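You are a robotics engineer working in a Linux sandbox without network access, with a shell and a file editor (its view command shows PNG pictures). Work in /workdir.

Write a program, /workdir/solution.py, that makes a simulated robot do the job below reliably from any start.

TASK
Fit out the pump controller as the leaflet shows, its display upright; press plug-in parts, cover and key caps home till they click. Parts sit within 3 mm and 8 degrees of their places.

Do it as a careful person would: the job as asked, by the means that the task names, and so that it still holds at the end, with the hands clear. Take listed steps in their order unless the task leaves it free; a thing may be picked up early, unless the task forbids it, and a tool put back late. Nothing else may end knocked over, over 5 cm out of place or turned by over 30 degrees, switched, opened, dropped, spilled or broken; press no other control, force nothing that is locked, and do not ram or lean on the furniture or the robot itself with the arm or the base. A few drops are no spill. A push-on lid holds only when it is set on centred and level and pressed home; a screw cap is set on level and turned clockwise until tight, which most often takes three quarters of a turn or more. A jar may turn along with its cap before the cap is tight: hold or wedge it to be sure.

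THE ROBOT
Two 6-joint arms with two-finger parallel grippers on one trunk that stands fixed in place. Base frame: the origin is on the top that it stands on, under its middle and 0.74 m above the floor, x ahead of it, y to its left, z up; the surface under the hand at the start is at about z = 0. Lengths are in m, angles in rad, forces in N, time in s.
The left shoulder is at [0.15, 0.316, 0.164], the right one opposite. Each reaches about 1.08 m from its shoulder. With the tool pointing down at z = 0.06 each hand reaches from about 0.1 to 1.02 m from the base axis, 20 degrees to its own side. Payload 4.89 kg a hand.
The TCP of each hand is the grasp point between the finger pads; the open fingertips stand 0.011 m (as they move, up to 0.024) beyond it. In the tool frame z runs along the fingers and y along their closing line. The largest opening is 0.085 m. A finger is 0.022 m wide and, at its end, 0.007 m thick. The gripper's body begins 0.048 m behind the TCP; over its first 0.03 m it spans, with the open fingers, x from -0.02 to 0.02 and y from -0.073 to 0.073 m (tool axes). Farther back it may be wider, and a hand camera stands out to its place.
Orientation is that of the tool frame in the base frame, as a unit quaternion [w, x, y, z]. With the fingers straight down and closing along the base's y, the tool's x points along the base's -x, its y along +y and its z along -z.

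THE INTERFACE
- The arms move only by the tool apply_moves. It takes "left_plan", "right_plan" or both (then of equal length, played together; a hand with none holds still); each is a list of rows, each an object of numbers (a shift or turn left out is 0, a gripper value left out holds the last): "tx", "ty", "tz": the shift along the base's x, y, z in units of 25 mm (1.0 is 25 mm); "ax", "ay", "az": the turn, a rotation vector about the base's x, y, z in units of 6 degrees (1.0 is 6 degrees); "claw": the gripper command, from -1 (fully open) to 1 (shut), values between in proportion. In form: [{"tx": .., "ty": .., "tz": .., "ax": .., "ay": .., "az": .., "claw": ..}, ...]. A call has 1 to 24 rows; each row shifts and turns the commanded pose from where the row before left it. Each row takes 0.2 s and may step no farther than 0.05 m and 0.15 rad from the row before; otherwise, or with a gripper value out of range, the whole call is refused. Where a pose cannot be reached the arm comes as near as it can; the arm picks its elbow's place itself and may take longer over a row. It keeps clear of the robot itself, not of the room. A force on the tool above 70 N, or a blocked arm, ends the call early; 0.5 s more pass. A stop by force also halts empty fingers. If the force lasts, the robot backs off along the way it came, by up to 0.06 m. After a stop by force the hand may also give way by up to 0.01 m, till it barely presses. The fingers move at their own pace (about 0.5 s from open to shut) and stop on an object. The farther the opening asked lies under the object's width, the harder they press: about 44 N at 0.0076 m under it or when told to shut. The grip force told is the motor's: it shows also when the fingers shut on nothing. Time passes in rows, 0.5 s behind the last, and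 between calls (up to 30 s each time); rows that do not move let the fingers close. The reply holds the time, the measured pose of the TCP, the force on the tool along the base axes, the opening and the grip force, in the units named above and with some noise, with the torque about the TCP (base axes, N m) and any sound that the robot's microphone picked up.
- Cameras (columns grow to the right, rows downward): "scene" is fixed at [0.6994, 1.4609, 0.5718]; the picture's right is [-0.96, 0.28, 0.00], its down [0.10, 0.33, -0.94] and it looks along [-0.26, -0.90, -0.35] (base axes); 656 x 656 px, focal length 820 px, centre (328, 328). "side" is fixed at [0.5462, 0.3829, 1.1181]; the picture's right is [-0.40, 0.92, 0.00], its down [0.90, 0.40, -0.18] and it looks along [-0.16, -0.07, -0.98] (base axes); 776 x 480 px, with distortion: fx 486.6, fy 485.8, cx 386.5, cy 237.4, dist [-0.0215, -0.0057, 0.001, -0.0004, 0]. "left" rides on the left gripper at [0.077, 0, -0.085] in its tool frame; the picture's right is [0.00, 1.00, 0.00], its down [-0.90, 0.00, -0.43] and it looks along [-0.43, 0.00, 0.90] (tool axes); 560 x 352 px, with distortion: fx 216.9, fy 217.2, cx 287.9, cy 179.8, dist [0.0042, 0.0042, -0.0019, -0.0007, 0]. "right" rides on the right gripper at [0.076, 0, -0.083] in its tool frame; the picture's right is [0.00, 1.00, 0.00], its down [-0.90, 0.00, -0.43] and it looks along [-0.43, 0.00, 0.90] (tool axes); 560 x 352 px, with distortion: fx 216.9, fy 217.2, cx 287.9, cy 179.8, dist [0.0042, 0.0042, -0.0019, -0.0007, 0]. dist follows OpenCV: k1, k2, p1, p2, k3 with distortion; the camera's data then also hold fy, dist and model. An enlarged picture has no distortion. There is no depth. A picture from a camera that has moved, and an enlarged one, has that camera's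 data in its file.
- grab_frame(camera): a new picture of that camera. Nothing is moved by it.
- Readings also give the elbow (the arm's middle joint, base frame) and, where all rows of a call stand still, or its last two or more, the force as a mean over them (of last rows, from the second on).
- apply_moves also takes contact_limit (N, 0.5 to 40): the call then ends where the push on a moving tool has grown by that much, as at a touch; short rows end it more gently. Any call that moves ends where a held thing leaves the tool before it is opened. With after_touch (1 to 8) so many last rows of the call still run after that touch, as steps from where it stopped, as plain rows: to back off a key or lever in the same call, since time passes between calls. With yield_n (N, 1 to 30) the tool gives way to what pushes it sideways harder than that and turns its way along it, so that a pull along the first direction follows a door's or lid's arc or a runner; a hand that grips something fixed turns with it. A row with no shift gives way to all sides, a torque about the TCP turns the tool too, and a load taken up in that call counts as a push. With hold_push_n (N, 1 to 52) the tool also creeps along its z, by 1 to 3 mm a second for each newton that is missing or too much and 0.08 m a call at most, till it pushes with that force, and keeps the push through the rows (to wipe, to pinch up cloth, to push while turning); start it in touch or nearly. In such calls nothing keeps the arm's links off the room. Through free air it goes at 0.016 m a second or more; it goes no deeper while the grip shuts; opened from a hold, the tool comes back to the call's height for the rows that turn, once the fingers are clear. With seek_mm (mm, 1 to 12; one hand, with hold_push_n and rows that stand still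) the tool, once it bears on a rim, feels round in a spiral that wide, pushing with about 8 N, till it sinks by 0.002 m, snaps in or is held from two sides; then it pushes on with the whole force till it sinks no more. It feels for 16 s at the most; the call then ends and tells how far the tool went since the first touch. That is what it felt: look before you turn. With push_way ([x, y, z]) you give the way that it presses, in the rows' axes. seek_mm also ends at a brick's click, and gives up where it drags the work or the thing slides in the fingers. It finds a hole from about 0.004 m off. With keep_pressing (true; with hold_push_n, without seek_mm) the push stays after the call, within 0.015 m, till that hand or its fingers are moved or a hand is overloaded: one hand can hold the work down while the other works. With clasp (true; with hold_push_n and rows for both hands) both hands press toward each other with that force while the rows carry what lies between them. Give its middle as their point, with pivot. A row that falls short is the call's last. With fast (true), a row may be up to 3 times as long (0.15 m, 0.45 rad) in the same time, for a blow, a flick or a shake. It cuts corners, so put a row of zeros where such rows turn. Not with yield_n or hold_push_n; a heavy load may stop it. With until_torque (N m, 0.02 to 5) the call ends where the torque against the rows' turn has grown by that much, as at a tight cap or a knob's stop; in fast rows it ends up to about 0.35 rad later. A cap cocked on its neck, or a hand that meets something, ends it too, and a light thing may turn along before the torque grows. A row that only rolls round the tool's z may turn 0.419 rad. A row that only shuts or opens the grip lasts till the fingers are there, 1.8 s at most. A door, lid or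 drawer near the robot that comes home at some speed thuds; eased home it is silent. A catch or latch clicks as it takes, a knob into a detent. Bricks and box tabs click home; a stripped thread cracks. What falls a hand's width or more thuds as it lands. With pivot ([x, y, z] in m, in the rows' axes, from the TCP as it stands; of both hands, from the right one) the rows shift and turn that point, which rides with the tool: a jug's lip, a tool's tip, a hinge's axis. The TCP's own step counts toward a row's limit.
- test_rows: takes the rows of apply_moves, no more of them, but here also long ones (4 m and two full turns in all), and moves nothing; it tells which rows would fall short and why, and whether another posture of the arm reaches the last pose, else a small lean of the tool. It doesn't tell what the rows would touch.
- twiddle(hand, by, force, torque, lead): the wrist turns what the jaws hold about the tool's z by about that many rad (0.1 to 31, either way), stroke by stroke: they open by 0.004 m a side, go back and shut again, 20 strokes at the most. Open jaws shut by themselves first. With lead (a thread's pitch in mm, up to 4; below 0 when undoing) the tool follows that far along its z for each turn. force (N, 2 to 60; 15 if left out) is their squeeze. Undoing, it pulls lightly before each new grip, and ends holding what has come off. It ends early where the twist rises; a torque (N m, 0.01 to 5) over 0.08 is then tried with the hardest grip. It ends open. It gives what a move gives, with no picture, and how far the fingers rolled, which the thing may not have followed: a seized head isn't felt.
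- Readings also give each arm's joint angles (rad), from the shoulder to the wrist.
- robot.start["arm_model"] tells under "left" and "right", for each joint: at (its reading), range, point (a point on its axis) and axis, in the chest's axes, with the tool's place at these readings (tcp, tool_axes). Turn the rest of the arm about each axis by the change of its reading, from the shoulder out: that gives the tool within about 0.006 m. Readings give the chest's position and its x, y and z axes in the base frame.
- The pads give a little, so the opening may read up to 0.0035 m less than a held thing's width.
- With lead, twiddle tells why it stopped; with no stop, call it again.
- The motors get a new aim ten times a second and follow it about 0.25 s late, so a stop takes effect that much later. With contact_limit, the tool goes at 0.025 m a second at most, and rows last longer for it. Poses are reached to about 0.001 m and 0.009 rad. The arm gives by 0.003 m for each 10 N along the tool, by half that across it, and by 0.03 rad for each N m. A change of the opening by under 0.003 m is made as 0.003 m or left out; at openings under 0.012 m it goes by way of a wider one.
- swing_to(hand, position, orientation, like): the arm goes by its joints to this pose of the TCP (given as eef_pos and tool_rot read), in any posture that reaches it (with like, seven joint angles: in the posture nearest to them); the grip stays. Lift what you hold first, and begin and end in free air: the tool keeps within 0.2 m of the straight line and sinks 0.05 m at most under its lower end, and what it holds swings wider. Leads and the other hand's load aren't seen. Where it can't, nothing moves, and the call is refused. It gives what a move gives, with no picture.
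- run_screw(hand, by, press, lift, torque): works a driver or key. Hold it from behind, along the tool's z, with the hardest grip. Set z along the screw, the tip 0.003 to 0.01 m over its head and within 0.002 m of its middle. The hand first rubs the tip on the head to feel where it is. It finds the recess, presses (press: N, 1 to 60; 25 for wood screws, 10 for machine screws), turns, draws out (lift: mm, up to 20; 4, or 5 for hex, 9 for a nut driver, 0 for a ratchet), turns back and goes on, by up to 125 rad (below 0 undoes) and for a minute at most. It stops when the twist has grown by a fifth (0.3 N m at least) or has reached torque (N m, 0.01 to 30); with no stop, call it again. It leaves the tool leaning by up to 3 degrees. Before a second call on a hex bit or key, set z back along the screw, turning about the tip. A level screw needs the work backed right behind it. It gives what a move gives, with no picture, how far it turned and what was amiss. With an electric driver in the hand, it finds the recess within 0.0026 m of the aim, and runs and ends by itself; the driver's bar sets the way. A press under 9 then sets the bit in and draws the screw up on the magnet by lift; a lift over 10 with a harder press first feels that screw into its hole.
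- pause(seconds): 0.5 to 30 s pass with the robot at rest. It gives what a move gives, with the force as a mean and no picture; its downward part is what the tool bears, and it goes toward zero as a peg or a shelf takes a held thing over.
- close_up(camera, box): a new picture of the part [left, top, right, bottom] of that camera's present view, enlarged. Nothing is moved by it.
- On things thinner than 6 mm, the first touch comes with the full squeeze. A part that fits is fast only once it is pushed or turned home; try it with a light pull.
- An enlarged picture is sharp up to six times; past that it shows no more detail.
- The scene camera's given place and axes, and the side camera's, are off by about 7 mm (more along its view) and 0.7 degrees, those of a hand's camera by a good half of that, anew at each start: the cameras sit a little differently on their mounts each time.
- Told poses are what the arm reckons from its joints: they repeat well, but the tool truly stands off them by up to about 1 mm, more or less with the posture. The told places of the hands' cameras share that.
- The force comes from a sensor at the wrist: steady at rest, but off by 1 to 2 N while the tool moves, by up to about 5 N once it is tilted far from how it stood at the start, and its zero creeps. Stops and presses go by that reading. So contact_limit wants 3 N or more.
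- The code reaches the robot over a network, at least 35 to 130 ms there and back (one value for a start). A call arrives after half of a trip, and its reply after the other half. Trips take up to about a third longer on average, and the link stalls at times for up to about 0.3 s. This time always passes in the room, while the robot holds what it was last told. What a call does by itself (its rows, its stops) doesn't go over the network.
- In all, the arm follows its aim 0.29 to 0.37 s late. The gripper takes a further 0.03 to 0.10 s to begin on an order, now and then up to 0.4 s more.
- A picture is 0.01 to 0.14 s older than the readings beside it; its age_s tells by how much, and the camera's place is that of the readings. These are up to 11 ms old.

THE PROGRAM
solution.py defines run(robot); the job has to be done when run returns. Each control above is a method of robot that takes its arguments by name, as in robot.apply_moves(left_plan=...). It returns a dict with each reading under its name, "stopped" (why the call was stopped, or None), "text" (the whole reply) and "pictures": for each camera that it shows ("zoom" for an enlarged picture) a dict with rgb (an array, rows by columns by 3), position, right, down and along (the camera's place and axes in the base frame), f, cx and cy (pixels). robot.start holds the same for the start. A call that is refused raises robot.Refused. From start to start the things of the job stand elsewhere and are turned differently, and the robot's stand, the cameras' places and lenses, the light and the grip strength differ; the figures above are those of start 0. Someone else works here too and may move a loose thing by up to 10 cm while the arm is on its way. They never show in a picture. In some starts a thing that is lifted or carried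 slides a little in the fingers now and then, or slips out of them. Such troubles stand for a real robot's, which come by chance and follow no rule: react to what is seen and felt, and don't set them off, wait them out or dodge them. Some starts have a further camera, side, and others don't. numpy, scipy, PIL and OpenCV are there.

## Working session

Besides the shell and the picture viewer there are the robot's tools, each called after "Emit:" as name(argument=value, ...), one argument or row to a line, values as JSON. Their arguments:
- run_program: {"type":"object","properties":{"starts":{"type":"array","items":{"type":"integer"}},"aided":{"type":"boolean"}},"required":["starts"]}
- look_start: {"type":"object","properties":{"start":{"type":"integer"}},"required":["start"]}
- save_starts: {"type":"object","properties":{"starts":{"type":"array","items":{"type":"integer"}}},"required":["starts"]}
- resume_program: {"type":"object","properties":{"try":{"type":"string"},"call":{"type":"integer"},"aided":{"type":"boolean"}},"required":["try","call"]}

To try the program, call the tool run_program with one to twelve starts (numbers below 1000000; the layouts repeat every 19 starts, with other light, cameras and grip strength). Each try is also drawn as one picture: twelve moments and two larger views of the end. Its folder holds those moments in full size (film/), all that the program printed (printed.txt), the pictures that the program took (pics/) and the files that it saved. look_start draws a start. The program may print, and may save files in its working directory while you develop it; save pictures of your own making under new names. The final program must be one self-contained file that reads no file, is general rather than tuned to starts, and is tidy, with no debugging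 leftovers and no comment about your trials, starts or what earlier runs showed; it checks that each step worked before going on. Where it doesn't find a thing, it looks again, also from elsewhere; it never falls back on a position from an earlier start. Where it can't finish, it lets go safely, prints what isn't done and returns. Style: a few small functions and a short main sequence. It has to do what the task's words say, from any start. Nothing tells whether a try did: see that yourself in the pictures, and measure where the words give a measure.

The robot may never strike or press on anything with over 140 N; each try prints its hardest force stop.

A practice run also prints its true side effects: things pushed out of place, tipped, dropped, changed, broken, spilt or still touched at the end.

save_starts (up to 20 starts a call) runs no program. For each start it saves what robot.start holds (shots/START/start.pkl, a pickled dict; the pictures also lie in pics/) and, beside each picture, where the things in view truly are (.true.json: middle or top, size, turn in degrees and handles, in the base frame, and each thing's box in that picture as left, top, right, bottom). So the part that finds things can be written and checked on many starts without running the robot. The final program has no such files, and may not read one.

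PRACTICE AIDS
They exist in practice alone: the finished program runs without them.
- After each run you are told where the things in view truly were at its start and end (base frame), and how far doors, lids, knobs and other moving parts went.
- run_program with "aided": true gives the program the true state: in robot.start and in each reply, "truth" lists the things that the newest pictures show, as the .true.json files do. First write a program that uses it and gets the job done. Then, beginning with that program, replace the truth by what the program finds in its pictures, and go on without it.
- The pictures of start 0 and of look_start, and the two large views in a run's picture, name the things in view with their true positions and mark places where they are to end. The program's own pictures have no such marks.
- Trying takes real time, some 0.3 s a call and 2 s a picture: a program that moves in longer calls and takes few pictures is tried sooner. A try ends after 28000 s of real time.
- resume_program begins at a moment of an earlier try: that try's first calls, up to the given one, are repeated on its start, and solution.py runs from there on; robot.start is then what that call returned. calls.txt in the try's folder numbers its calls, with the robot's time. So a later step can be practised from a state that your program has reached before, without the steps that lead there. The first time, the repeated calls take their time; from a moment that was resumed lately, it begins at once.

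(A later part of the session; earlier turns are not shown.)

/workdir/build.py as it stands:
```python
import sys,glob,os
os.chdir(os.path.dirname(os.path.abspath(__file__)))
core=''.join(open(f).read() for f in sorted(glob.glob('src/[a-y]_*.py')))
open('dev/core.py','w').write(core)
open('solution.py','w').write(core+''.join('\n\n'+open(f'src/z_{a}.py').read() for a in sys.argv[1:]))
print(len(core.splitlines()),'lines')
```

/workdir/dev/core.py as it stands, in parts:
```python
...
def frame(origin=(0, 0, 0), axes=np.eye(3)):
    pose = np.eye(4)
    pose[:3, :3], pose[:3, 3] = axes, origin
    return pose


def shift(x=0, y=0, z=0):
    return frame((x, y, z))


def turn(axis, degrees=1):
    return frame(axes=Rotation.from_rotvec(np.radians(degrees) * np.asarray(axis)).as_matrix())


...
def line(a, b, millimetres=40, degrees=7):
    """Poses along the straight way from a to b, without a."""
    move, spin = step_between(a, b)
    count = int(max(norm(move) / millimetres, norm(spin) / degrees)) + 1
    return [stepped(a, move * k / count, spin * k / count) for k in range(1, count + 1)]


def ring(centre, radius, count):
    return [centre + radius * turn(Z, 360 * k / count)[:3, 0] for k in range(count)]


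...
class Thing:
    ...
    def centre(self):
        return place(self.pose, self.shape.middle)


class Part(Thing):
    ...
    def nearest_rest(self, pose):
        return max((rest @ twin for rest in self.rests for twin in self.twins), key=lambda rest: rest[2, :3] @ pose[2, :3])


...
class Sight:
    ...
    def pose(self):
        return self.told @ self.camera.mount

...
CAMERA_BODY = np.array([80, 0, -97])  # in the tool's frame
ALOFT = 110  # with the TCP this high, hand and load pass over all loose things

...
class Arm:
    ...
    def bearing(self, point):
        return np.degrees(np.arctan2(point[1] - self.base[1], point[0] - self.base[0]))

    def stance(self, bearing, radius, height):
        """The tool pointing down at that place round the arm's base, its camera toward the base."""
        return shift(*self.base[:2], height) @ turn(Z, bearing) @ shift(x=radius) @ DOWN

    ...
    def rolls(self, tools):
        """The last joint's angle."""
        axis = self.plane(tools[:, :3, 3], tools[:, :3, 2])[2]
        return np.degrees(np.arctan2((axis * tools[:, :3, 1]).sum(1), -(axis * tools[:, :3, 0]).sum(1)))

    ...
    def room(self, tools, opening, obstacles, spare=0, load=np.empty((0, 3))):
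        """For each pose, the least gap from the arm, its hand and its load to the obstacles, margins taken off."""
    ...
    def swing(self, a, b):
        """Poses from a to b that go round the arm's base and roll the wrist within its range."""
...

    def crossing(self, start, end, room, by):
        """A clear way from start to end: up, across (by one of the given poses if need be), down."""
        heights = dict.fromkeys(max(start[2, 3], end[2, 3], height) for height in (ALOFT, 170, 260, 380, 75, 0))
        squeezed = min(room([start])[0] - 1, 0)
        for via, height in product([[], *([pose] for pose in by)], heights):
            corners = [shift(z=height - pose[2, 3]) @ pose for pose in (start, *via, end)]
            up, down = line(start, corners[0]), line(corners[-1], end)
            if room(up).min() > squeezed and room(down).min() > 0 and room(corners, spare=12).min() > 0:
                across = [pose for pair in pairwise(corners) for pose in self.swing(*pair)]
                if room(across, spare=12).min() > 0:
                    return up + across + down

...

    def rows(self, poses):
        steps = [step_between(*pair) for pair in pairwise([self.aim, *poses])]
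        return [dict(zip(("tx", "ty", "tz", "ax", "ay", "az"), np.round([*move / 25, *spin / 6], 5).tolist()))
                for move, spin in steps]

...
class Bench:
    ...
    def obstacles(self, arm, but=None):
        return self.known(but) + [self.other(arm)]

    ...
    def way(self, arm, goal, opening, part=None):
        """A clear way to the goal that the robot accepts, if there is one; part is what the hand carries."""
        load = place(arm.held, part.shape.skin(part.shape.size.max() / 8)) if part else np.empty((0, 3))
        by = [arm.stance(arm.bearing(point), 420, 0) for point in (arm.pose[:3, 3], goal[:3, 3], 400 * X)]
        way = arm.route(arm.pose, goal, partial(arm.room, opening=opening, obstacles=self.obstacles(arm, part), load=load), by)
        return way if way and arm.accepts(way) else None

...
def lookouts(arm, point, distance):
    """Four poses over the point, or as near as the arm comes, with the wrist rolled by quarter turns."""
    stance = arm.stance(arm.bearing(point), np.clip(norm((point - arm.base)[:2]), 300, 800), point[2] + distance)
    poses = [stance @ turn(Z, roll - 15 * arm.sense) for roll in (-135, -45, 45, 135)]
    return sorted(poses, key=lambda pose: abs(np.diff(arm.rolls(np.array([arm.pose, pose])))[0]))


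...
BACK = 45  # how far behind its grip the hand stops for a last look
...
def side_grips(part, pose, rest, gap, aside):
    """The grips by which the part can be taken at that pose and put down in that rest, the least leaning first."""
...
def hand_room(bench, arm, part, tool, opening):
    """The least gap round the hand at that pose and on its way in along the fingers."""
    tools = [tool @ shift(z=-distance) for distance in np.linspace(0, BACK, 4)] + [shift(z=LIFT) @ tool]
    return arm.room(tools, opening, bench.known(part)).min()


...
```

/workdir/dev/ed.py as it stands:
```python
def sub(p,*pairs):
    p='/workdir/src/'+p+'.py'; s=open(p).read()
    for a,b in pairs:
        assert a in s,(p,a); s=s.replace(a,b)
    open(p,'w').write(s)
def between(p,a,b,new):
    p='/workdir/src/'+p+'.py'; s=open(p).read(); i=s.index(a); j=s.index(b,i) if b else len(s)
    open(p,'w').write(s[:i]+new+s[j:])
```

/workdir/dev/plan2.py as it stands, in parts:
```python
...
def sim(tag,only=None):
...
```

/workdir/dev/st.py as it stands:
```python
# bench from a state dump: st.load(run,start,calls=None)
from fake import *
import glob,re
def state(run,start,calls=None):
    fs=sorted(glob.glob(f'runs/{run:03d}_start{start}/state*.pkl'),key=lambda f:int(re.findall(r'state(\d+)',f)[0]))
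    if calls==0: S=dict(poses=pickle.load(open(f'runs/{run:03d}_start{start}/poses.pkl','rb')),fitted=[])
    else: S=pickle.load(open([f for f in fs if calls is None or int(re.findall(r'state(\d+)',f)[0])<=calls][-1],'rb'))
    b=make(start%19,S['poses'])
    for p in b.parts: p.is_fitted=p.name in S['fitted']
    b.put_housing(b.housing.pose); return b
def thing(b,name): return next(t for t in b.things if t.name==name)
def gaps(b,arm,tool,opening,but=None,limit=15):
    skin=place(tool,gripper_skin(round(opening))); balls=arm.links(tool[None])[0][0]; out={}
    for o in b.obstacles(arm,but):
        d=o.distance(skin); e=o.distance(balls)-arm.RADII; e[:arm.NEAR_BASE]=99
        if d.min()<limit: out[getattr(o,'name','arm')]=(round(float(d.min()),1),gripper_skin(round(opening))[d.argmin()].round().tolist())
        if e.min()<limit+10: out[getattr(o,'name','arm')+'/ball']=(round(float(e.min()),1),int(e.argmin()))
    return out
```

```bash
cd /workdir/dev; export OMP_NUM_THREADS=1; cat > q2.py <<'E'
from plan2 import *
b,part=sim('13','black key cap'); arm=b.arms[0]; home=arm.pose
rest=part.nearest_rest(part.pose)
R=sorted([(hand_room(b,arm,part,part.pose@g.hand,g.opening),g) for g in side_grips(part,part.pose,rest,5,0)],key=lambda x:-x[0])
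for r,g in [x for x in R if x[0]>0]:
    goal=part.pose@g.hand@shift(z=-BACK); room=partial(arm.room,opening=g.opening,obstacles=b.obstacles(arm))
    h=max(goal[2,3],110); c=[shift(z=h-p[2,3])@p for p in (arm.stance(arm.bearing(400*X),420,0),goal)]; sw=arm.swing(*c); k=room(sw,spare=12).argmin()
    print(goal[:3,2].round(2).tolist(),g.width,arm.rolls(goal[None]).round(),b.way(arm,goal,g.opening) is not None,room(sw,spare=12).min().round(),k,len(sw),gaps(b,arm,sw[k],g.opening))
print([ (p[:3,3].round().tolist(), arm.rolls(p[None]).round().item(), arm.room([p],0,b.obstacles(arm)).round().item(), b.way(arm,p,0) is not None) for p in [q@shift(x=25) for q in lookouts(arm,part.centre()*(1,1,0),110)]])
E
timeout 500 python3 q2.py
```

```text
[0.0, -0.0, -1.0] 26.0 [-80.] False -14.0 7 9 {'mast/ball': (-4.4, 15)}
[0.0, -0.0, -1.0] 26.0 [100.] False -25.0 14 16 {'mast/ball': (-15.3, 15)}
[-0.34, -0.06, -0.94] 26.0 [-68.] True 19.0 0 9 {}
[-0.34, -0.06, -0.94] 26.0 [112.] True 15.0 0 17 {}
[-0.46, -0.09, -0.88] 26.0 [-63.] True 18.0 0 10 {}
[-0.46, -0.09, -0.88] 26.0 [117.] True 15.0 0 17 {}
[-0.56, -0.11, -0.82] 26.0 [-58.] True 18.0 0 10 {}
[-0.56, -0.11, -0.82] 26.0 [122.] True 15.0 0 17 {}
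[-0.68, -0.13, -0.72] 26.0 [-50.] True 17.0 0 11 {}
[-0.68, -0.13, -0.72] 26.0 [130.] True 14.0 0 18 {}
[0.0, -0.0, -1.0] 12.0 [10.] False -11.0 6 8 {'mast/ball': (-1.3, 15)}
[-0.06, 0.34, -0.94] 12.0 [8.] True 18.0 0 8 {}
[-0.09, 0.46, -0.88] 12.0 [7.] True 18.0 0 9 {}
[-0.11, 0.56, -0.82] 12.0 [6.] True 11.0 8 9 {}
[-0.13, 0.68, -0.72] 12.0 [5.] True 5.0 8 9 {}
[([131.0, -105.0, 110.0], 46.0, 22.0, False), ([144.0, -138.0, 110.0], 136.0, -20.0, False), ([98.0, -118.0, 110.0], -48.0, 4.0, True), ([111.0, -151.0, 110.0], -138.0, 11.0, False)]
```

```bash
cd /workdir; python3 - <<'E'
import sys; sys.path.insert(0,'dev')
from ed import *
between('d_arm','    def crossing(','    def rows(','''    def detours(self, start, end):
        """Ways round an obstacle, as poses to go by: with the arm drawn in, or turned toward the open middle."""
        def drawn_in(point):
            return self.stance(self.bearing(point), 420, 0)

        def turned(tool):
            angle = np.clip(self.bearing(MIDDLE) - self.bearing(tool[:3, 3]), -30, 30)
            return frame(self.base) @ turn(Z, angle) @ frame(-self.base) @ tool

        return [[], [drawn_in(start[:3, 3])], [drawn_in(end[:3, 3])], [drawn_in(MIDDLE)], [turned(start), turned(end)],
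                [turned(start), drawn_in(MIDDLE), turned(end)]]

    def crossing(self, start, end, room):
        """A clear way from start to end: up, across, down."""
        squeezed = min(room([start])[0] - 1, 0)
        for height in dict.fromkeys(max(start[2, 3], end[2, 3], least) for least in (ALOFT, 170, 260, 380, 75, 0)):
            ways = [[shift(z=height - pose[2, 3]) @ pose for pose in (start, *by, end)] for by in self.detours(start, end)]
            up, down = line(start, ways[0][0]), line(ways[0][-1], end)
            for corners in ways if room(up).min() > squeezed and room(down).min() > 0 else ():
                if room(corners, spare=12).min() > 0:
                    across = [pose for pair in pairwise(corners) for pose in self.swing(*pair)]
                    if room(across, spare=12).min() > 0:
                        return up + across + down

    def route(self, start, end, room):
        """A clear way from start to end, with a slant at both ends if they lie in tight places."""
        def way_out(tool):
            ways = [line(tool, frame(aside) @ tool, 12) for aside in ring(70 * Z, 130, 12)]
            return max(ways, key=lambda way: (min(room(way).min(), 0), room(way[-1:])[0]))

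        if room([end])[0] <= 0:
            return None
        if way := self.crossing(start, end, room):
            return way
        out, back = way_out(start), way_out(end)[::-1]
        way = room(out + back).min() > min(room([start])[0], 0) and self.crossing(out[-1], back[0], room)
        return out[3::4] + way + back[::4] + [end] if way else None

''')
sub('d_arm',("ALOFT = 110","MIDDLE = np.array([400, 0, 0])  # of the bench, between the arms\nALOFT = 110"))
sub('e_bench',('''        by = [arm.stance(arm.bearing(point), 420, 0) for point in (arm.pose[:3, 3], goal[:3, 3], 400 * X)]
''',''),("load=load), by)","load=load))"))
sub('f_job',("room, []):","room):"))
E
python3 build.py dev; cd dev; export OMP_NUM_THREADS=1; (timeout 560 python3 plan2.py 13 r1 r2 r3 r4 r5 r6 > /tmp/a.txt 2>&1 & timeout 560 python3 plan2.py 2 r11 r12 r13 r14 r15 r16 > /tmp/b.txt 2>&1; wait); cat /tmp/a.txt /tmp/b.txt
```

```text
1416 lines
Traceback (most recent call last):
  File "/workdir/dev/plan2.py", line 64, in <module>
    for s in sys.argv[1:]: sim(s)
                           ~~~^^^
  File "/workdir/dev/plan2.py", line 49, in sim
    for pose in islice(free_places(b,arm,part,rest),40):
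                ~~~~~~^^^^^^^^^^^^^^^^^^^^^^^^^^^^^^^^^
  File "/workdir/dev/core.py", line 1181, in free_places
    if hand_room(bench, arm, part, shift(z=2) @ pose @ inv(arm.held), arm.opening + 30) > 0 and is_handy(bench, part, pose):
                                                                                                ~~~~~~~~^^^^^^^^^^^^^^^^^^^
  File "/workdir/dev/core.py", line 1127, in is_handy
    and arm.crossing(home, tool @ shift(z=-BACK), room, [])):
        ~~~~~~~~~~~~^^^^^^^^^^^^^^^^^^^^^^^^^^^^^^^^^^^^^^^
TypeError: Arm.crossing() takes 4 positional arguments but 5 were given
Traceback (most recent call last):
  File "/workdir/dev/plan2.py", line 64, in <module>
    for s in sys.argv[1:]: sim(s)
                           ~~~^^^
  File "/workdir/dev/plan2.py", line 49, in sim
    for pose in islice(free_places(b,arm,part,rest),40):
                ~~~~~~^^^^^^^^^^^^^^^^^^^^^^^^^^^^^^^^^
  File "/workdir/dev/core.py", line 1181, in free_places
    if hand_room(bench, arm, part, shift(z=2) @ pose @ inv(arm.held), arm.opening + 30) > 0 and is_handy(bench, part, pose):
                                                                                                ~~~~~~~~^^^^^^^^^^^^^^^^^^^
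  File "/workdir/dev/core.py", line 1127, in is_handy
    and arm.crossing(home, tool @ shift(z=-BACK), room, [])):
        ~~~~~~~~~~~~^^^^^^^^^^^^^^^^^^^^^^^^^^^^^^^^^^^^^^^
TypeError: Arm.crossing() takes 4 positional arguments but 5 were givenTraceback (most recent call last):
  File "<stdin>", line 45, in <module>
  File "/workdir/dev/ed.py", line 4, in sub
    assert a in s,(p,a); s=s.replace(a,b)
           ^^^^^^
AssertionError: ('/workdir/src/f_job.py', 'room, []):')
```

```bash
cd /workdir; grep -n "room, \[\])" src/*.py; wc -l src/*.py
```

```text
src/f_job.py:77:                and arm.crossing(home, tool @ shift(z=-BACK), room, [])):
  180 src/a_geometry.py
  169 src/b_things.py
  232 src/c_vision.py
  221 src/d_arm.py
  248 src/e_bench.py
  366 src/f_job.py
   26 src/z_data.py
   88 src/z_dev.py
    3 src/z_skip.py
    6 src/z_survey.py
 1539 total
```

```bash
cd /workdir; cat src/a_geometry.py src/b_things.py
```

```text
"""Fit out the pump controller: plug-in parts, cover and key caps, in the leaflet's order.

The hand cameras find every thing by matching a model of its edges. A part that lies on its side is
taken with a leaning hand and stood on its foot, then taken from above and pressed into its seat.
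Lengths are in mm, angles in degrees, poses are 4 x 4 matrices in the robot's base frame.
"""
from collections import namedtuple
from contextlib import suppress
from functools import cache, partial
from itertools import chain, islice, pairwise, product
from operator import itemgetter

import cv2
import numpy as np
from numpy.linalg import inv, norm
from scipy.linalg import block_diag
from scipy.optimize import least_squares
from scipy.spatial.distance import cdist
from scipy.spatial.transform import Rotation

# ---------------------------------------------------------------- geometry

X, Y, Z = np.eye(3)


def unit(vectors):
    return vectors / np.maximum(norm(vectors, axis=-1, keepdims=True), 1e-9)


def frame(origin=(0, 0, 0), axes=np.eye(3)):
    pose = np.eye(4)
    pose[:3, :3], pose[:3, 3] = axes, origin
    return pose


def shift(x=0, y=0, z=0):
    return frame((x, y, z))


def turn(axis, degrees=1):
    return frame(axes=Rotation.from_rotvec(np.radians(degrees) * np.asarray(axis)).as_matrix())


def place(pose, points):
    return points @ pose[:3, :3].T + pose[:3, 3]


def step_between(a, b):
    """The shift and the rotation vector that lead from pose a to pose b."""
    return b[:3, 3] - a[:3, 3], Rotation.from_matrix(b[:3, :3] @ a[:3, :3].T).as_rotvec(degrees=True)


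def stepped(pose, move, spin):
    return frame(pose[:3, 3] + move, turn(spin)[:3, :3] @ pose[:3, :3])


def is_near(a, b, millimetres, degrees):
    move, spin = step_between(a, b)
    return norm(move) < millimetres and norm(spin) < degrees


def heading_of(pose):
    return np.degrees(np.arctan2(pose[1, 0], pose[0, 0]))


def levelled(pose):
    """The pose upright on the bench, with its place and heading kept."""
    return shift(*pose[:2, 3]) @ turn(Z, heading_of(pose))


def line(a, b, millimetres=40, degrees=7):
    """Poses along the straight way from a to b, without a."""
    move, spin = step_between(a, b)
    count = int(max(norm(move) / millimetres, norm(spin) / degrees)) + 1
    return [stepped(a, move * k / count, spin * k / count) for k in range(1, count + 1)]


def ring(centre, radius, count):
    return [centre + radius * turn(Z, 360 * k / count)[:3, 0] for k in range(count)]


def block(x, y, width, depth, bottom, top, is_round=False):
    return [x, y, (bottom + top) / 2, width / 2, depth / 2, (top - bottom) / 2, is_round]


def rod(x, y, diameter, bottom, top):
    return block(x, y, diameter, diameter, bottom, top, True)


def drum(diameter, length, chamfer=1.2):
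    return [rod(0, 0, diameter, chamfer, length - chamfer), rod(0, 0, diameter - 2 * chamfer, 0, length)]


def segment(a, b, pitch):
    """Samples of a straight edge, each a point and a direction."""
    count = max(2, round(norm(b - a) / pitch))
    share = (np.arange(count)[:, None] + 0.8) / (count + 0.6)
    return np.hstack([a + (b - a) * share, np.tile(unit(b - a), (count, 1))])


def outline(centre, a, b, pitch):
    """Samples of the rectangle whose half sides are the vectors a and b."""
    corners = np.array([a + b, b - a, -a - b, a - b]) + centre
    return np.vstack([segment(corners[k - 1], corners[k], pitch) for k in range(4)])


def rectangle(x, y, width, depth, z, pitch=4):
    return outline((x, y, z), X * width / 2, Y * depth / 2, pitch)


def circle(x, y, diameter, z, pitch=3):
    angles = np.linspace(0, 2 * np.pi, max(8, round(np.pi * diameter / pitch)), endpoint=False)[:, None]
    outward = X * np.cos(angles) + Y * np.sin(angles)
    return np.hstack([outward * diameter / 2 + (x, y, z), np.cross(Z, outward)])


def rims(solid, pitch):
    """Samples of all the edges of a block or rod."""
    x, y, z, a, b, c, is_round = solid
    if is_round:
        return np.vstack([circle(x, y, 2 * a, z + side * c, pitch) for side in (-1, 1)])
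    corners = [np.array([x + i * a, y + j * b, z]) for i, j in product((-1, 1), repeat=2)]
    return np.vstack([rectangle(x, y, 2 * a, 2 * b, z + side * c, pitch) for side in (-1, 1)]
                     + [segment(corner - c * Z, corner + c * Z, pitch) for corner in corners])


def beyond_box(offset, half):
    return norm(np.maximum(offset - half, 0), axis=-1) + np.minimum((offset - half).max(-1), 0)


class Shape:
    """Upright blocks and rods, and the edges by which a camera knows them."""

    def __init__(self, solids, edges=(), pitch=None):
        table = np.array(solids, float)
        self.centres, self.halves, self.is_round = table[:, :3], table[:, 3:6], table[:, 6] > 0
        self.low, self.high = (self.centres - self.halves).min(0), (self.centres + self.halves).max(0)
        self.middle, self.size, self.pitch = (self.low + self.high) / 2, self.high - self.low, pitch
        self.edges = np.vstack([np.empty((0, 6)), *edges, *(rims(solid, pitch) for solid in table if pitch)])

    def distance(self, points):
        """How far the points lie outside the shape; negative inside."""
        found = beyond_box(np.abs(points - self.middle), self.size / 2)
        near = found < 30
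        offset = np.abs(points[near][:, None] - self.centres)
        offset[..., 0] = np.where(self.is_round, np.hypot(offset[..., 0], offset[..., 1]), offset[..., 0])
        offset[..., 1] *= ~self.is_round
        found[near] = beyond_box(offset, self.halves).min(-1)
        return found

    def hides(self, points, eye, margin=-0.15):
        """Whether the shape lies between each point and the eye."""
        start, way, halves = points[:, None] - self.centres, (eye - points)[:, None] + 1e-9, self.halves + margin
        near, far = np.sort([(-halves - start) / way, (halves - start) / way], axis=0)
        a, b = (way[..., :2] ** 2).sum(-1), (start[..., :2] * way[..., :2]).sum(-1)
        root = np.sqrt(np.maximum(b * b - a * ((start[..., :2] ** 2).sum(-1) - halves[:, 0] ** 2), 0))
        enter = np.maximum(near.max(-1), np.where(self.is_round, (-b - root) / a, 0))
        leave = np.minimum(far.min(-1), np.where(self.is_round, (-b + root) / a, 1))
        return (np.maximum(enter, 0) < np.minimum(leave, 1)).any(1)

    def edges_from(self, eye):
        """The edge samples that show from the eye, the flanks of the rods included."""
        found = [self.edges]
        for centre, half in zip(self.centres[self.is_round], self.halves[self.is_round]) if self.pitch else ():
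            across = unit(np.cross(Z, eye - centre)) * half[0]
            found += [segment(flank - half[2] * Z, flank + half[2] * Z, self.pitch)
                      for flank in (centre - across, centre + across)]
        found = np.vstack(found)
        return found[~self.hides(found[:, :3], eye)]

    def skin(self, spacing):
        """Points spread over the surface of each solid."""
        found = []
        for centre, half, is_round in zip(self.centres, self.halves, self.is_round):
            cube = np.array(list(product(*(np.linspace(-1, 1, int(2 * size / spacing) + 2) for size in half))))
            cube = cube[np.abs(cube).max(1) == 1]
            if is_round:
                cube[:, :2] /= np.maximum(norm(cube[:, :2], axis=1, keepdims=True), 1)
            found.append(centre + half * cube)
        return np.vstack(found)


# ---------------------------------------------------------------- the things of the job

STUB = 9  # length of the end that goes into a socket
BOARD = 21  # height of a seated foot over the bench
KEYS = {"black": 75, "white": 57, "yellow": 39, "red": 21}  # x of the key stems
KEY_ROW = -34
TINTS = {"mat": (-0.19, 0.09), "grey": (-0.04, 0.02), "red": (0.6, 0), "orange": (0.5, -0.5), "yellow": (0.08, -0.7),
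         "green": (-0.55, -0.35), "blue": (-0.42, 0.5), "purple": (0.2, 0.45)}  # log of red and blue over green


class Thing:
    """Anything on the bench. Its frame stands in the middle of its foot, z up; pose is None until it is seen."""

    def __init__(self, name, shape, colours=(), pose=None):
        self.name, self.shape, self.colours, self.pose = name, shape, colours, pose
        self.rests, self.seat, self.sign = [np.eye(4)], np.eye(4), None
        self.span = 1.8 * shape.size.max() + 30  # height of a picture that shows it well
        self.headings = np.arange(0, 360, 5 if self.span > 200 else 7.5)  # those at which it is looked for

    def distance(self, points):
        return self.shape.distance(place(inv(self.pose), points))

    def centre(self):
        return place(self.pose, self.shape.middle)


class Part(Thing):
    """A thing to be fitted.

    seat: its pose in the housing. hold: how far over its foot the fingertips reach when it is pressed in.
    jaw: its width there. sign: if it has a half-turned twin of the same outline, light points and dark points
    of one face, that face's normal, and the half turn. rests: how it may lie, the upright way first.
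    turns: the headings from which it can be taken from above. twins: those that leave it the same.
    """

    def __init__(self, name, shape, colours, seat, hold, jaw, sign=None, is_round=False):
        super().__init__(name, shape, colours)
        self.seat, self.hold, self.jaw, self.sign = seat, hold, jaw, sign
        self.is_round, self.clicks, self.is_fitted = is_round, True, False
        self.tried = []  # the tool's poses at which it has been reached for
        self.rests = [self.resting(up) for up in ((Z, X, -Z) if is_round else (Z, X, -X, Y, -Y, -Z))]
        self.turns = [turn(Z, heading) for heading in range(0, 360, 15 if is_round else 180)]
        self.twins = self.turns if is_round or not sign else self.turns[:1]

    @property
    def lying(self):
        return [rest @ twin for rest in self.rests[1:-1] for twin in self.twins]

    def resting(self, up):
        """Its pose on the bench, over the origin, with that axis of its own upward."""
        side = np.roll(np.abs(up), 1)
        pose = frame(axes=[side, np.cross(up, side), up])
        return shift(*(Z * (self.shape.size @ np.abs(up)) / 2 - place(pose, self.shape.middle))) @ pose

    def nearest_rest(self, pose):
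        return max((rest @ twin for rest in self.rests for twin in self.twins), key=lambda rest: rest[2, :3] @ pose[2, :3])


def half_turn(axis, about):
    return frame(about) @ turn(axis, 180) @ frame(-np.asarray(about))


def plug_in(name, colour, size, stub, seat, marks=()):
    """A body on a stub; marks (y, z, width, height) are the label or the wire holes on its broad faces."""
    thick, wide, long = size
    edges = [outline((side * thick / 2, y, z), Y * w / 2, Z * h / 2, 2) for side in (-1, 1) for y, z, w, h in marks]
    shape = Shape([block(0, 0, *stub, 0, STUB), block(0, 0, thick, wide, STUB, long)], edges, pitch=2)
    return Part(name, shape, [colour], shift(*seat[:2], BOARD) @ turn(Z, seat[2]), 15.5, thick)


def terminal_plug(colour, poles, stub, y):
    holes = [(5.2 * k - 2.6 * (poles - 1), 16.4, 3.3, 5.1) for k in range(poles)]
    return plug_in(f"{colour} plug", colour, (14, 5 * poles + 4, 29), stub, (-68, y, 0), holes)


def capacitor():
    shape = Shape(drum(28, 55), [circle(0, 0, 21.7, 55), circle(0, 0, 28, 40), circle(0, 0, 28, 45.6)], pitch=3)
    sign = (circle(0, 0, 24, 55)[:, :3], circle(0, 0, 10, 55)[:, :3], Z, half_turn(X, shape.middle))
    part = Part("capacitor", shape, ["grey", "black"], shift(z=BOARD), 38, 28, sign, is_round=True)
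    part.clicks = False  # it stands loose in its ring
    return part


def display():
    shape = Shape([block(0, 0, 8, 24, 0, STUB), block(0, 0, 30, 50, STUB, 33)],
                  [rectangle(3.35, 0, 17.7, 44, 33, 2)], pitch=3)
    row = np.array([(0, y, 33) for y in (-20, -18, -16, 16, 18, 20)])
    sign = (row + 6.8 * X, row - 6.8 * X, Z, half_turn(Z, shape.middle))
    return Part("display", shape, ["black"], shift(52, 24, BOARD) @ turn(Z, 90), 19, 30, sign)


def cover():
    marks = [(52, 24, 45, 25), (-54, 0, 51, 33.3), (48, -48, 71.5, 11), (0, 0, 176, 116)]
    edges = [rectangle(*mark, 32) for mark in marks] + [circle(x, KEY_ROW, 13.8, 32) for x in KEYS.values()]
    shape = Shape([block(0, 0, 176, 116, 0, 32), rod(0, 0, 40, 32, 53)], edges + [circle(0, 0, 40, 52)])
    part = Part("cover", shape, ["grey"], shift(z=28), 36, 40, is_round=True)
    part.rests = part.twins = [np.eye(4)]
    return part


def key_cap(colour):
    shape = Shape(drum(12, 26), pitch=2)
    sign = (circle(0, 0, 8.2, 0)[:, :3], circle(0, 0, 1.5, 0)[:, :3], -Z, half_turn(X, shape.middle))
    seat = shift(KEYS[colour], KEY_ROW, 44)
    return Part(f"{colour} key cap", shape, [colour.replace("white", "grey")], seat, 19.5, 12, sign, is_round=True)


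def parts_in_order():
    return [
        terminal_plug("grey", 2, (7, 11), -31),
        terminal_plug("orange", 3, (8, 15), 0),
        terminal_plug("green", 4, (8, 20), 33),
        plug_in("blue relay", "blue", (13, 21, 27), (7, 17), (-35, -31, 0), [(0, 18, 16.4, 8.5)]),
        plug_in("flow module", "purple", (12, 16, 27), (5, 12), (-35, 0, 0), [(0, 18, 11.4, 8.6)]),
        plug_in("black relay", "black", (14, 29, 33), (9, 24), (-35, 31, 0), [(0, 21.3, 24.6, 14.4)]),
        plug_in("yellow fuse", "yellow", (12, 18, 25), (5, 14), (-2, -39, 90)),
        plug_in("red fuse", "red", (12, 22, 25), (5, 18), (0, 39, 90)),
        capacitor(),
        display(),
        cover(),
        *(key_cap(colour) for colour in KEYS),
    ]


def housing():
    """The housing in its jig; x points away from the cable glands, y toward the leaflet."""
    sockets = [(-68, 33, 13.6, 25.6), (-68, 0, 13.6, 20.6), (-68, -31, 12.6, 16.6), (-35, 31, 14.6, 29.6),
               (-35, 0, 10.6, 17.6), (-35, -31, 12.6, 22.6), (0, 39, 23.6, 10.6), (-2, -39, 19.6, 10.6),
               (52, 24, 29.6, 13.6)]
    solids = [block(0, 0, 206.4, 146.2, 0, 8), block(0, 0, 176, 116, 0, 20), block(0, 0, 200, 30, 0, 16),
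              block(0, 0, 30, 140, 0, 16), rod(0, 0, 35, 20, 31.7)]
    for side in (-1, 1):
        solids += [block(side * 85.5, 0, 5, 116, 0, 30), block(0, side * 55.5, 176, 5, 0, 30),
                   block(side * 84.4, 0, 2.7, 111.5, 30, 34), block(0, side * 54.4, 171.5, 2.7, 30, 34),
                   block(-95.5, side * 29, 15, 16, 8, 26)]
    solids += [block(*socket, 20, 30) for socket in sockets] + [rod(x, KEY_ROW, 4.4, 20, 52) for x in KEYS.values()]
    edges = [rectangle(*socket, 30) for socket in sockets] + [circle(0, 0, 35, 31.7), circle(0, 0, 28.6, 30.7)]
    return Thing("housing", Shape(solids, edges + [rectangle(0, 0, 206.4, 146.2, 8, 8)]), [*TINTS][1:] + ["black"])


def holder(colour, size, pockets):
    edges = [rectangle(0, 0, *size, 14, 6)] + [rectangle(*pocket, 14, 6) for pocket in pockets]
    return Thing(f"{colour} holder", Shape([block(0, 0, *size, 0, 14)], edges), [colour])


def leaflet():
    """Its frame lies in the leaning front board."""
    panels = [(x, z, 49, 42.7) for x in (-150.6, -50.2, 50.2, 150.6) for z in (140, 228)]
    panels += [(-100.4, 52.5, 99, 42.2), (100.4, 52.5, 99, 42.2), (104, 46.5, 53, 34.5), (0, 151.5, 210, 151.5)]
    edges = [outline(x * X + z * Z, a * X, b * Z, 15) for x, z, a, b in panels]
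    thing = Thing("leaflet", Shape([block(0, 50, 420, 100, 0, 303)], edges), ["grey"])
    thing.rests = [shift(y=-73) @ turn(X, -29)]
    return thing


def furnishings():
    return [
        leaflet(),
        holder("black", (144, 152), [(-48, 48, 9.3, 21.4), (0, 48, 9.3, 16.4), (48, 48, 8.3, 12.4), (-48, -6, 10.3, 25.4),
                                     (0, -6, 6.3, 13.4), (48, -6, 8.3, 18.4), (-30, -56, 19.4, 6.6), (30, -56, 15.4, 6.6)]),
        holder("grey", (172, 100), [(-38, 24, 25.6, 9.8), (44, 24, 29.8, 29.8)] + [(x, -26, 14, 14) for x in (-66, -22, 22, 66)]),
    ]


BACK_WALL = Shape([block(0, 500, 3000, 200, -100, 900)])  # in the housing's frame
ARM_BASE = Shape([rod(0, 0, 160, 0, 250)])
MAST = Shape([rod(0, 0, 100, 0, 60), block(0, 0, 140, 60, 60, 105), block(-35, 0, 50, 36, 60, 1000)])
```

```bash
cd /workdir; cat src/c_vision.py
```

```text
# ---------------------------------------------------------------- seeing

RESTING = np.array([8, 8, 0.3, 0.3, 0.3, 8])  # how far a guessed pose may be off: shifts, then turns
LEVEL = np.array([8, 8, 8, 0.7, 0.7, 8])
LOOSE = np.array([8, 8, 4, 6, 6, 8])
HELD = np.array([0.5, 3, 0.3, 8, 1, 1])  # in the camera's axes
MARKED = 0.2  # least log contrast of a sign
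score_of = itemgetter(1)


class Sight:
    """What a hand camera takes in from its told pose; blinds are the (shape, pose) pairs that may hide something."""

    def __init__(self, camera, told, lens, blinds):
        self.camera, self.told, self.blinds = camera, told, blinds
        self.focal, self.principal = lens["f"], np.array([lens["cx"], lens["cy"]]) - 0.5
        self.size = np.array(lens["rgb"].shape[1::-1])

    @property
    def pose(self):
        return self.told @ self.camera.mount

    @property
    def eye(self):
        return self.pose[:3, 3]

    def pixels(self, points):
        local = place(inv(self.pose), points)
        return local[..., :2] * self.focal / np.maximum(local[..., 2:], 1) + self.principal

    def pixel_size(self, point):
        return max(place(inv(self.pose), point)[2], 1) / self.focal

    def at_height(self, points, height):
        """Where the lines of sight through the points have that height."""
        return points + (self.eye - points) * (height - points[:, 2:]) / (self.eye[2] - points[:, 2:])

    def shows(self, points, but=None):
        pixels = self.pixels(points)
        seen = ((pixels > 6) & (pixels < self.size - 7)).all(1)
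        for shape, pose in self.blinds:
            if shape is not but:
                seen[seen] = ~shape.hides(place(inv(pose), points[seen]), place(inv(pose), self.eye), 0.3)
        return seen

    def edges(self, shape, pose):
        """Points and directions of the shape's edges that face the camera."""
        edges = shape.edges_from(place(inv(pose), self.eye))
        return place(pose, edges[:, :3]), edges[:, 3:] @ pose[:3, :3].T

    def box(self, point, span):
        """The part of the view that has the point in its middle and is about span high there."""
        half = np.round(self.size / 2 * np.clip(span / self.pixel_size(point) / self.size[1], 1 / 6, 1))
        middle = np.clip(np.round(self.pixels(point)), half, self.size - half)
        return [int(value) for value in (*(middle - half), *(middle + half))]


class View(Sight):
    """One picture of a hand camera."""

    def __init__(self, sight, picture):
        super().__init__(sight.camera, sight.told, picture, sight.blinds)
        self.rgb = cv2.GaussianBlur(picture["rgb"].astype(np.float32), (0, 0), 0.8)
        self.grain = np.median(norm(self.rgb[2:] - self.rgb[:-2], axis=2)) / 2

    def sample(self, image, points):
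        """The image's values where the points lie in the picture, 0 outside it."""
        pixels = np.clip(self.pixels(points), -9, 9999).astype(np.float32)
        return cv2.remap(image, pixels.reshape(len(points), -1, 2), None, cv2.INTER_LINEAR).reshape(
            points.shape[:-1] + image.shape[2:])

    def edge_field(self, blur):
        """For each pixel the direction of the edge there, as a doubled angle, weak edges fading out."""
        smooth = cv2.GaussianBlur(self.rgb, (0, 0), max(blur / 3, 0.5))
        gradient = np.gradient(smooth, axis=0) - 1j * np.gradient(smooth, axis=1)
        doubled = (gradient ** 2).sum(2)
        doubled /= np.abs(doubled) + (self.grain + 12 / max(blur, 2)) ** 2
        return cv2.GaussianBlur(np.dstack([doubled.real, doubled.imag]).astype(np.float32), (0, 0), blur / 2)

    def colour_map(self, colours):
        """1 where the picture has one of the named colours, judged against the mat's."""
        logs = np.log(self.rgb + 20) - np.log(self.camera.mat + 20)
        tint, shade = logs[..., [0, 2]] - logs[..., [1]] + TINTS["mat"], logs.mean(2)
        nearest = np.argmin([norm(tint - known, axis=2) for known in TINTS.values()], axis=0)
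        maps = {colour: nearest == k for k, colour in enumerate(TINTS)}
        maps["black"] = maps["grey"] & (shade < -0.45) | maps["mat"] & (shade < -0.75)
        maps["grey"] &= shade > -0.6
        maps["mat"] &= shade > -0.75
        return np.any([maps[colour] for colour in colours], axis=0).astype(np.float32)

    def mat_colour(self):
        """The commonest light blue of the picture."""
        rgb = self.rgb.reshape(-1, 3)
        rgb = rgb[(rgb[:, 1] > 70) & (rgb[:, 2] > 1.03 * rgb[:, 0]) & (rgb[:, 2] < 250)]
        tint = np.log((rgb[:, [0, 2]] + 20) / (rgb[:, [1]] + 20))
        usual = norm(tint - np.median(tint, axis=0), axis=1)
        return np.median(rgb[usual <= np.median(usual)], axis=0)


def match_edges(view, shape, pose, reach):
    """Edge points of the model, the way across each, and how far that way the picture has its edge (or NaN)."""
    points, along = view.edges(shape, pose)
    seen = view.shows(points, but=shape)
    points, along = points[seen], along[seen]
    across = unit(np.cross(points - view.eye, along))
    if not len(points):
        return points, across, np.empty(0)
    step = 0.7 * view.pixel_size(points.mean(0))
    count = max(round(reach / step), 4) + 2
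    offsets = np.arange(-count, count + 1) * step
    comb = points[:, None] + offsets[:, None] * across[:, None]
    profile = np.mean([view.sample(view.rgb, comb + k * step * along[:, None]) for k in (-3, 0, 3)], axis=0)
    slope = norm(profile[:, 2:] - profile[:, :-2], axis=2) / 1.4
    before, here, after, offsets = slope[:, :-2], slope[:, 1:-1], slope[:, 2:], offsets[2:-2]
    is_edge = (here >= before) & (here > after) & (here > 1.5 * view.grain + 0.8)
    merit = is_edge * np.sqrt(here) * np.exp(-(offsets / offsets[-1]) ** 2)
    exact = offsets + step * (before - after) / np.minimum(2 * (before - 2 * here + after), -1e-6)
    return points, across, np.where(is_edge.any(1), exact[np.arange(len(points)), merit.argmax(1)], np.nan)


def fit(views, shape, guess, slack, reach, axes=np.eye(3)):
    """The pose near the guess at which the shape's edges lie best on those of the views."""
    axes = block_diag(axes, axes)
    pose, moved, prior = guess, np.zeros(6), axes / slack ** 2 @ axes.T
    for reach in np.geomspace(reach, max(reach / 6, 0.8), 4):
        pivot, table = place(pose, shape.middle), []
        for view in views:
            points, across, offset = match_edges(view, shape, pose, reach)
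            weight = 2 / (0.2 + view.pixel_size(pivot)) ** 2 / (1 + len(points)) ** 0.4 + np.zeros(len(points))
            table.append(np.column_stack([across, np.radians(np.cross(points - pivot, across)), offset, weight]))
        table, step = np.vstack(table), np.zeros(6)
        rows, offsets, weights = np.split(table[np.isfinite(table[:, 6])], [6, 7], axis=1)
        for spread in np.geomspace(reach / 2, reach / 5, 4):
            weighted = (rows * weights / (1 + ((offsets - rows @ step[:, None]) / spread) ** 2)).T
            step = np.linalg.solve(weighted @ rows + prior, weighted @ offsets[:, 0] - prior @ moved)
        pose, moved = frame(pivot + step[:3]) @ turn(step[3:]) @ frame(-pivot) @ pose, moved + step
    return pose


def agreement(view, shape, pose, least=0.3):
    """The share of the model's visible edges that the picture has; less if under the least share is visible."""
    tolerance = 0.4 + 0.8 * view.pixel_size(place(pose, shape.middle))
    offset = match_edges(view, shape, pose, 2 * tolerance)[2]
    return (np.abs(offset) < tolerance).sum() / max(len(offset), least * len(shape.edges))


def search(view, thing, rest, spot, reach):
    """Rough poses round the spot, the best two among its headings."""
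    shape, step = thing.shape, max(reach / 11, 1)
    grid = np.array(list(product(np.arange(-11, 12) * step, repeat=2)))
    grid = grid[norm(grid, axis=1) <= reach] @ [X, Y]
    field = view.edge_field(1.2 * step / view.pixel_size(spot))
    results, stride = [], len(shape.edges) // 200 + 1
    for heading in thing.headings:
        pose = shift(*spot[:2]) @ turn(Z, heading) @ rest
        points, along = (part[::stride] for part in view.edges(shape, pose))
        doubled = np.exp(2j * np.angle((view.pixels(points + along) - view.pixels(points)) @ [1, 1j]))
        scores = (view.sample(field, grid[:, None] + points) @ [1, 1j] / doubled).real.sum(1)
        scores /= max(len(points), 0.4 * len(shape.edges) / stride)
        results.append((scores.max(), frame(grid[scores.argmax()]) @ pose))
    scores = np.array([score for score, _ in results])
    peaks = scores * (scores >= np.roll(scores, 1)) * (scores >= np.roll(scores, -1))
    return [results[k][1] for k in np.argsort(-peaks)[:2]]


def facing(sight, thing, pose):
    """How squarely the camera faces the thing's sign, as a cosine."""
    _, dark, normal, _ = thing.sign
    return unit(sight.eye - place(pose, dark[0])) @ pose[:3, :3] @ normal


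def oriented(views, thing, pose):
    """The pose or its half-turned twin, if the pictures show that the twin has the sign in the right place."""
    if not thing.sign:
        return pose
    *marks, _, half = thing.sign
    evidence = 0
    for view, (twin, side) in product(views, [(pose, 1), (pose @ half, -1)]):
        points = [place(twin, mark) for mark in marks]
        if view.shows(points[1], thing.shape).all():
            light, dark = (np.median(view.sample(view.rgb, each).sum(1)) + 15 for each in points)
            evidence += side * max(facing(view, thing, twin) - 0.3, 0) * (np.log(light / dark) - MARKED)
    return pose if evidence >= 0 else pose @ half


def colour_share(view, thing, pose):
    """How much of the thing's visible surface has its colours; in the shade, grey looks like the mat."""
    shape = thing.shape
    skin = shape.skin(shape.size.max() / 7)
    skin = skin[~shape.hides(skin, place(inv(pose), view.eye))]
    points = place(pose, shape.middle + 0.85 * (skin - shape.middle))
    return view.sample(view.colour_map(thing.colours + ["mat"] * ("grey" in thing.colours)), points).mean()


def isolation(view, shape, pose):
    """How much of the picture just round the shape is bare mat, known things left aside."""
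    points, along = view.edges(shape, pose)
    across = 2.5 * unit(np.cross(points - view.eye, along))
    beside = np.vstack([points + across, points - across])
    beyond = beside + 150 * unit(beside - view.eye)
    is_free = view.shows(beyond, shape) & ~shape.hides(place(inv(pose), beyond), place(inv(pose), view.eye), 1.5)
    return (view.sample(view.colour_map(["mat"]), beside) @ is_free + 3) / (is_free.sum() + 3)


def likeness(view, thing, pose):
    """From 0 to 1, how well the picture shows the thing at that pose."""
    score = agreement(view, thing.shape, pose)
    if isinstance(thing, Part) and score > 0.5:
        score *= min(isolation(view, thing.shape, pose) + 0.2, 1) * min(colour_share(view, thing, pose) + 0.6, 1)
    return score


def recognise(view, thing, spot, reach, rests, slack):
    """The thing's likeliest pose near the spot, and how alike it is to the picture."""
    poses = [oriented([view], thing, fit([view], thing.shape, guess, slack, max(reach / 6, 2.5)))
             for rest in rests for guess in search(view, thing, rest, spot, reach)]
    return max(((pose, likeness(view, thing, pose)) for pose in poses), key=score_of)


def likely_spots(view, thing):
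    """Where the picture has a patch of the thing's colours and size, the likeliest first."""
    span = np.arange(-480, 481, 3.0)
    grid = np.dstack(np.meshgrid(view.eye[0] + span, view.eye[1] + span, 10.0)).reshape(len(span), -1, 3)
    inner, outer = np.sort(thing.shape.size)[1] / 9, np.sort(thing.shape.size)[1] / 3 + 2
    own, mat = (view.sample(view.colour_map(colours), grid) for colours in (thing.colours, ["mat"]))
    patch = cv2.GaussianBlur(own, (0, 0), inner) - cv2.GaussianBlur(own, (0, 0), outer)
    patch *= 0.3 + cv2.GaussianBlur(mat, (0, 0), outer)
    is_peak = (patch > 0.04) & (patch == cv2.dilate(patch, np.ones((int(3 * inner) + 5,) * 2)))
    spots = grid[is_peak][np.argsort(-patch[is_peak])]
    return view.at_height(spots, np.mean([place(rest, thing.shape.middle)[2] for rest in thing.rests[:2]]))
```

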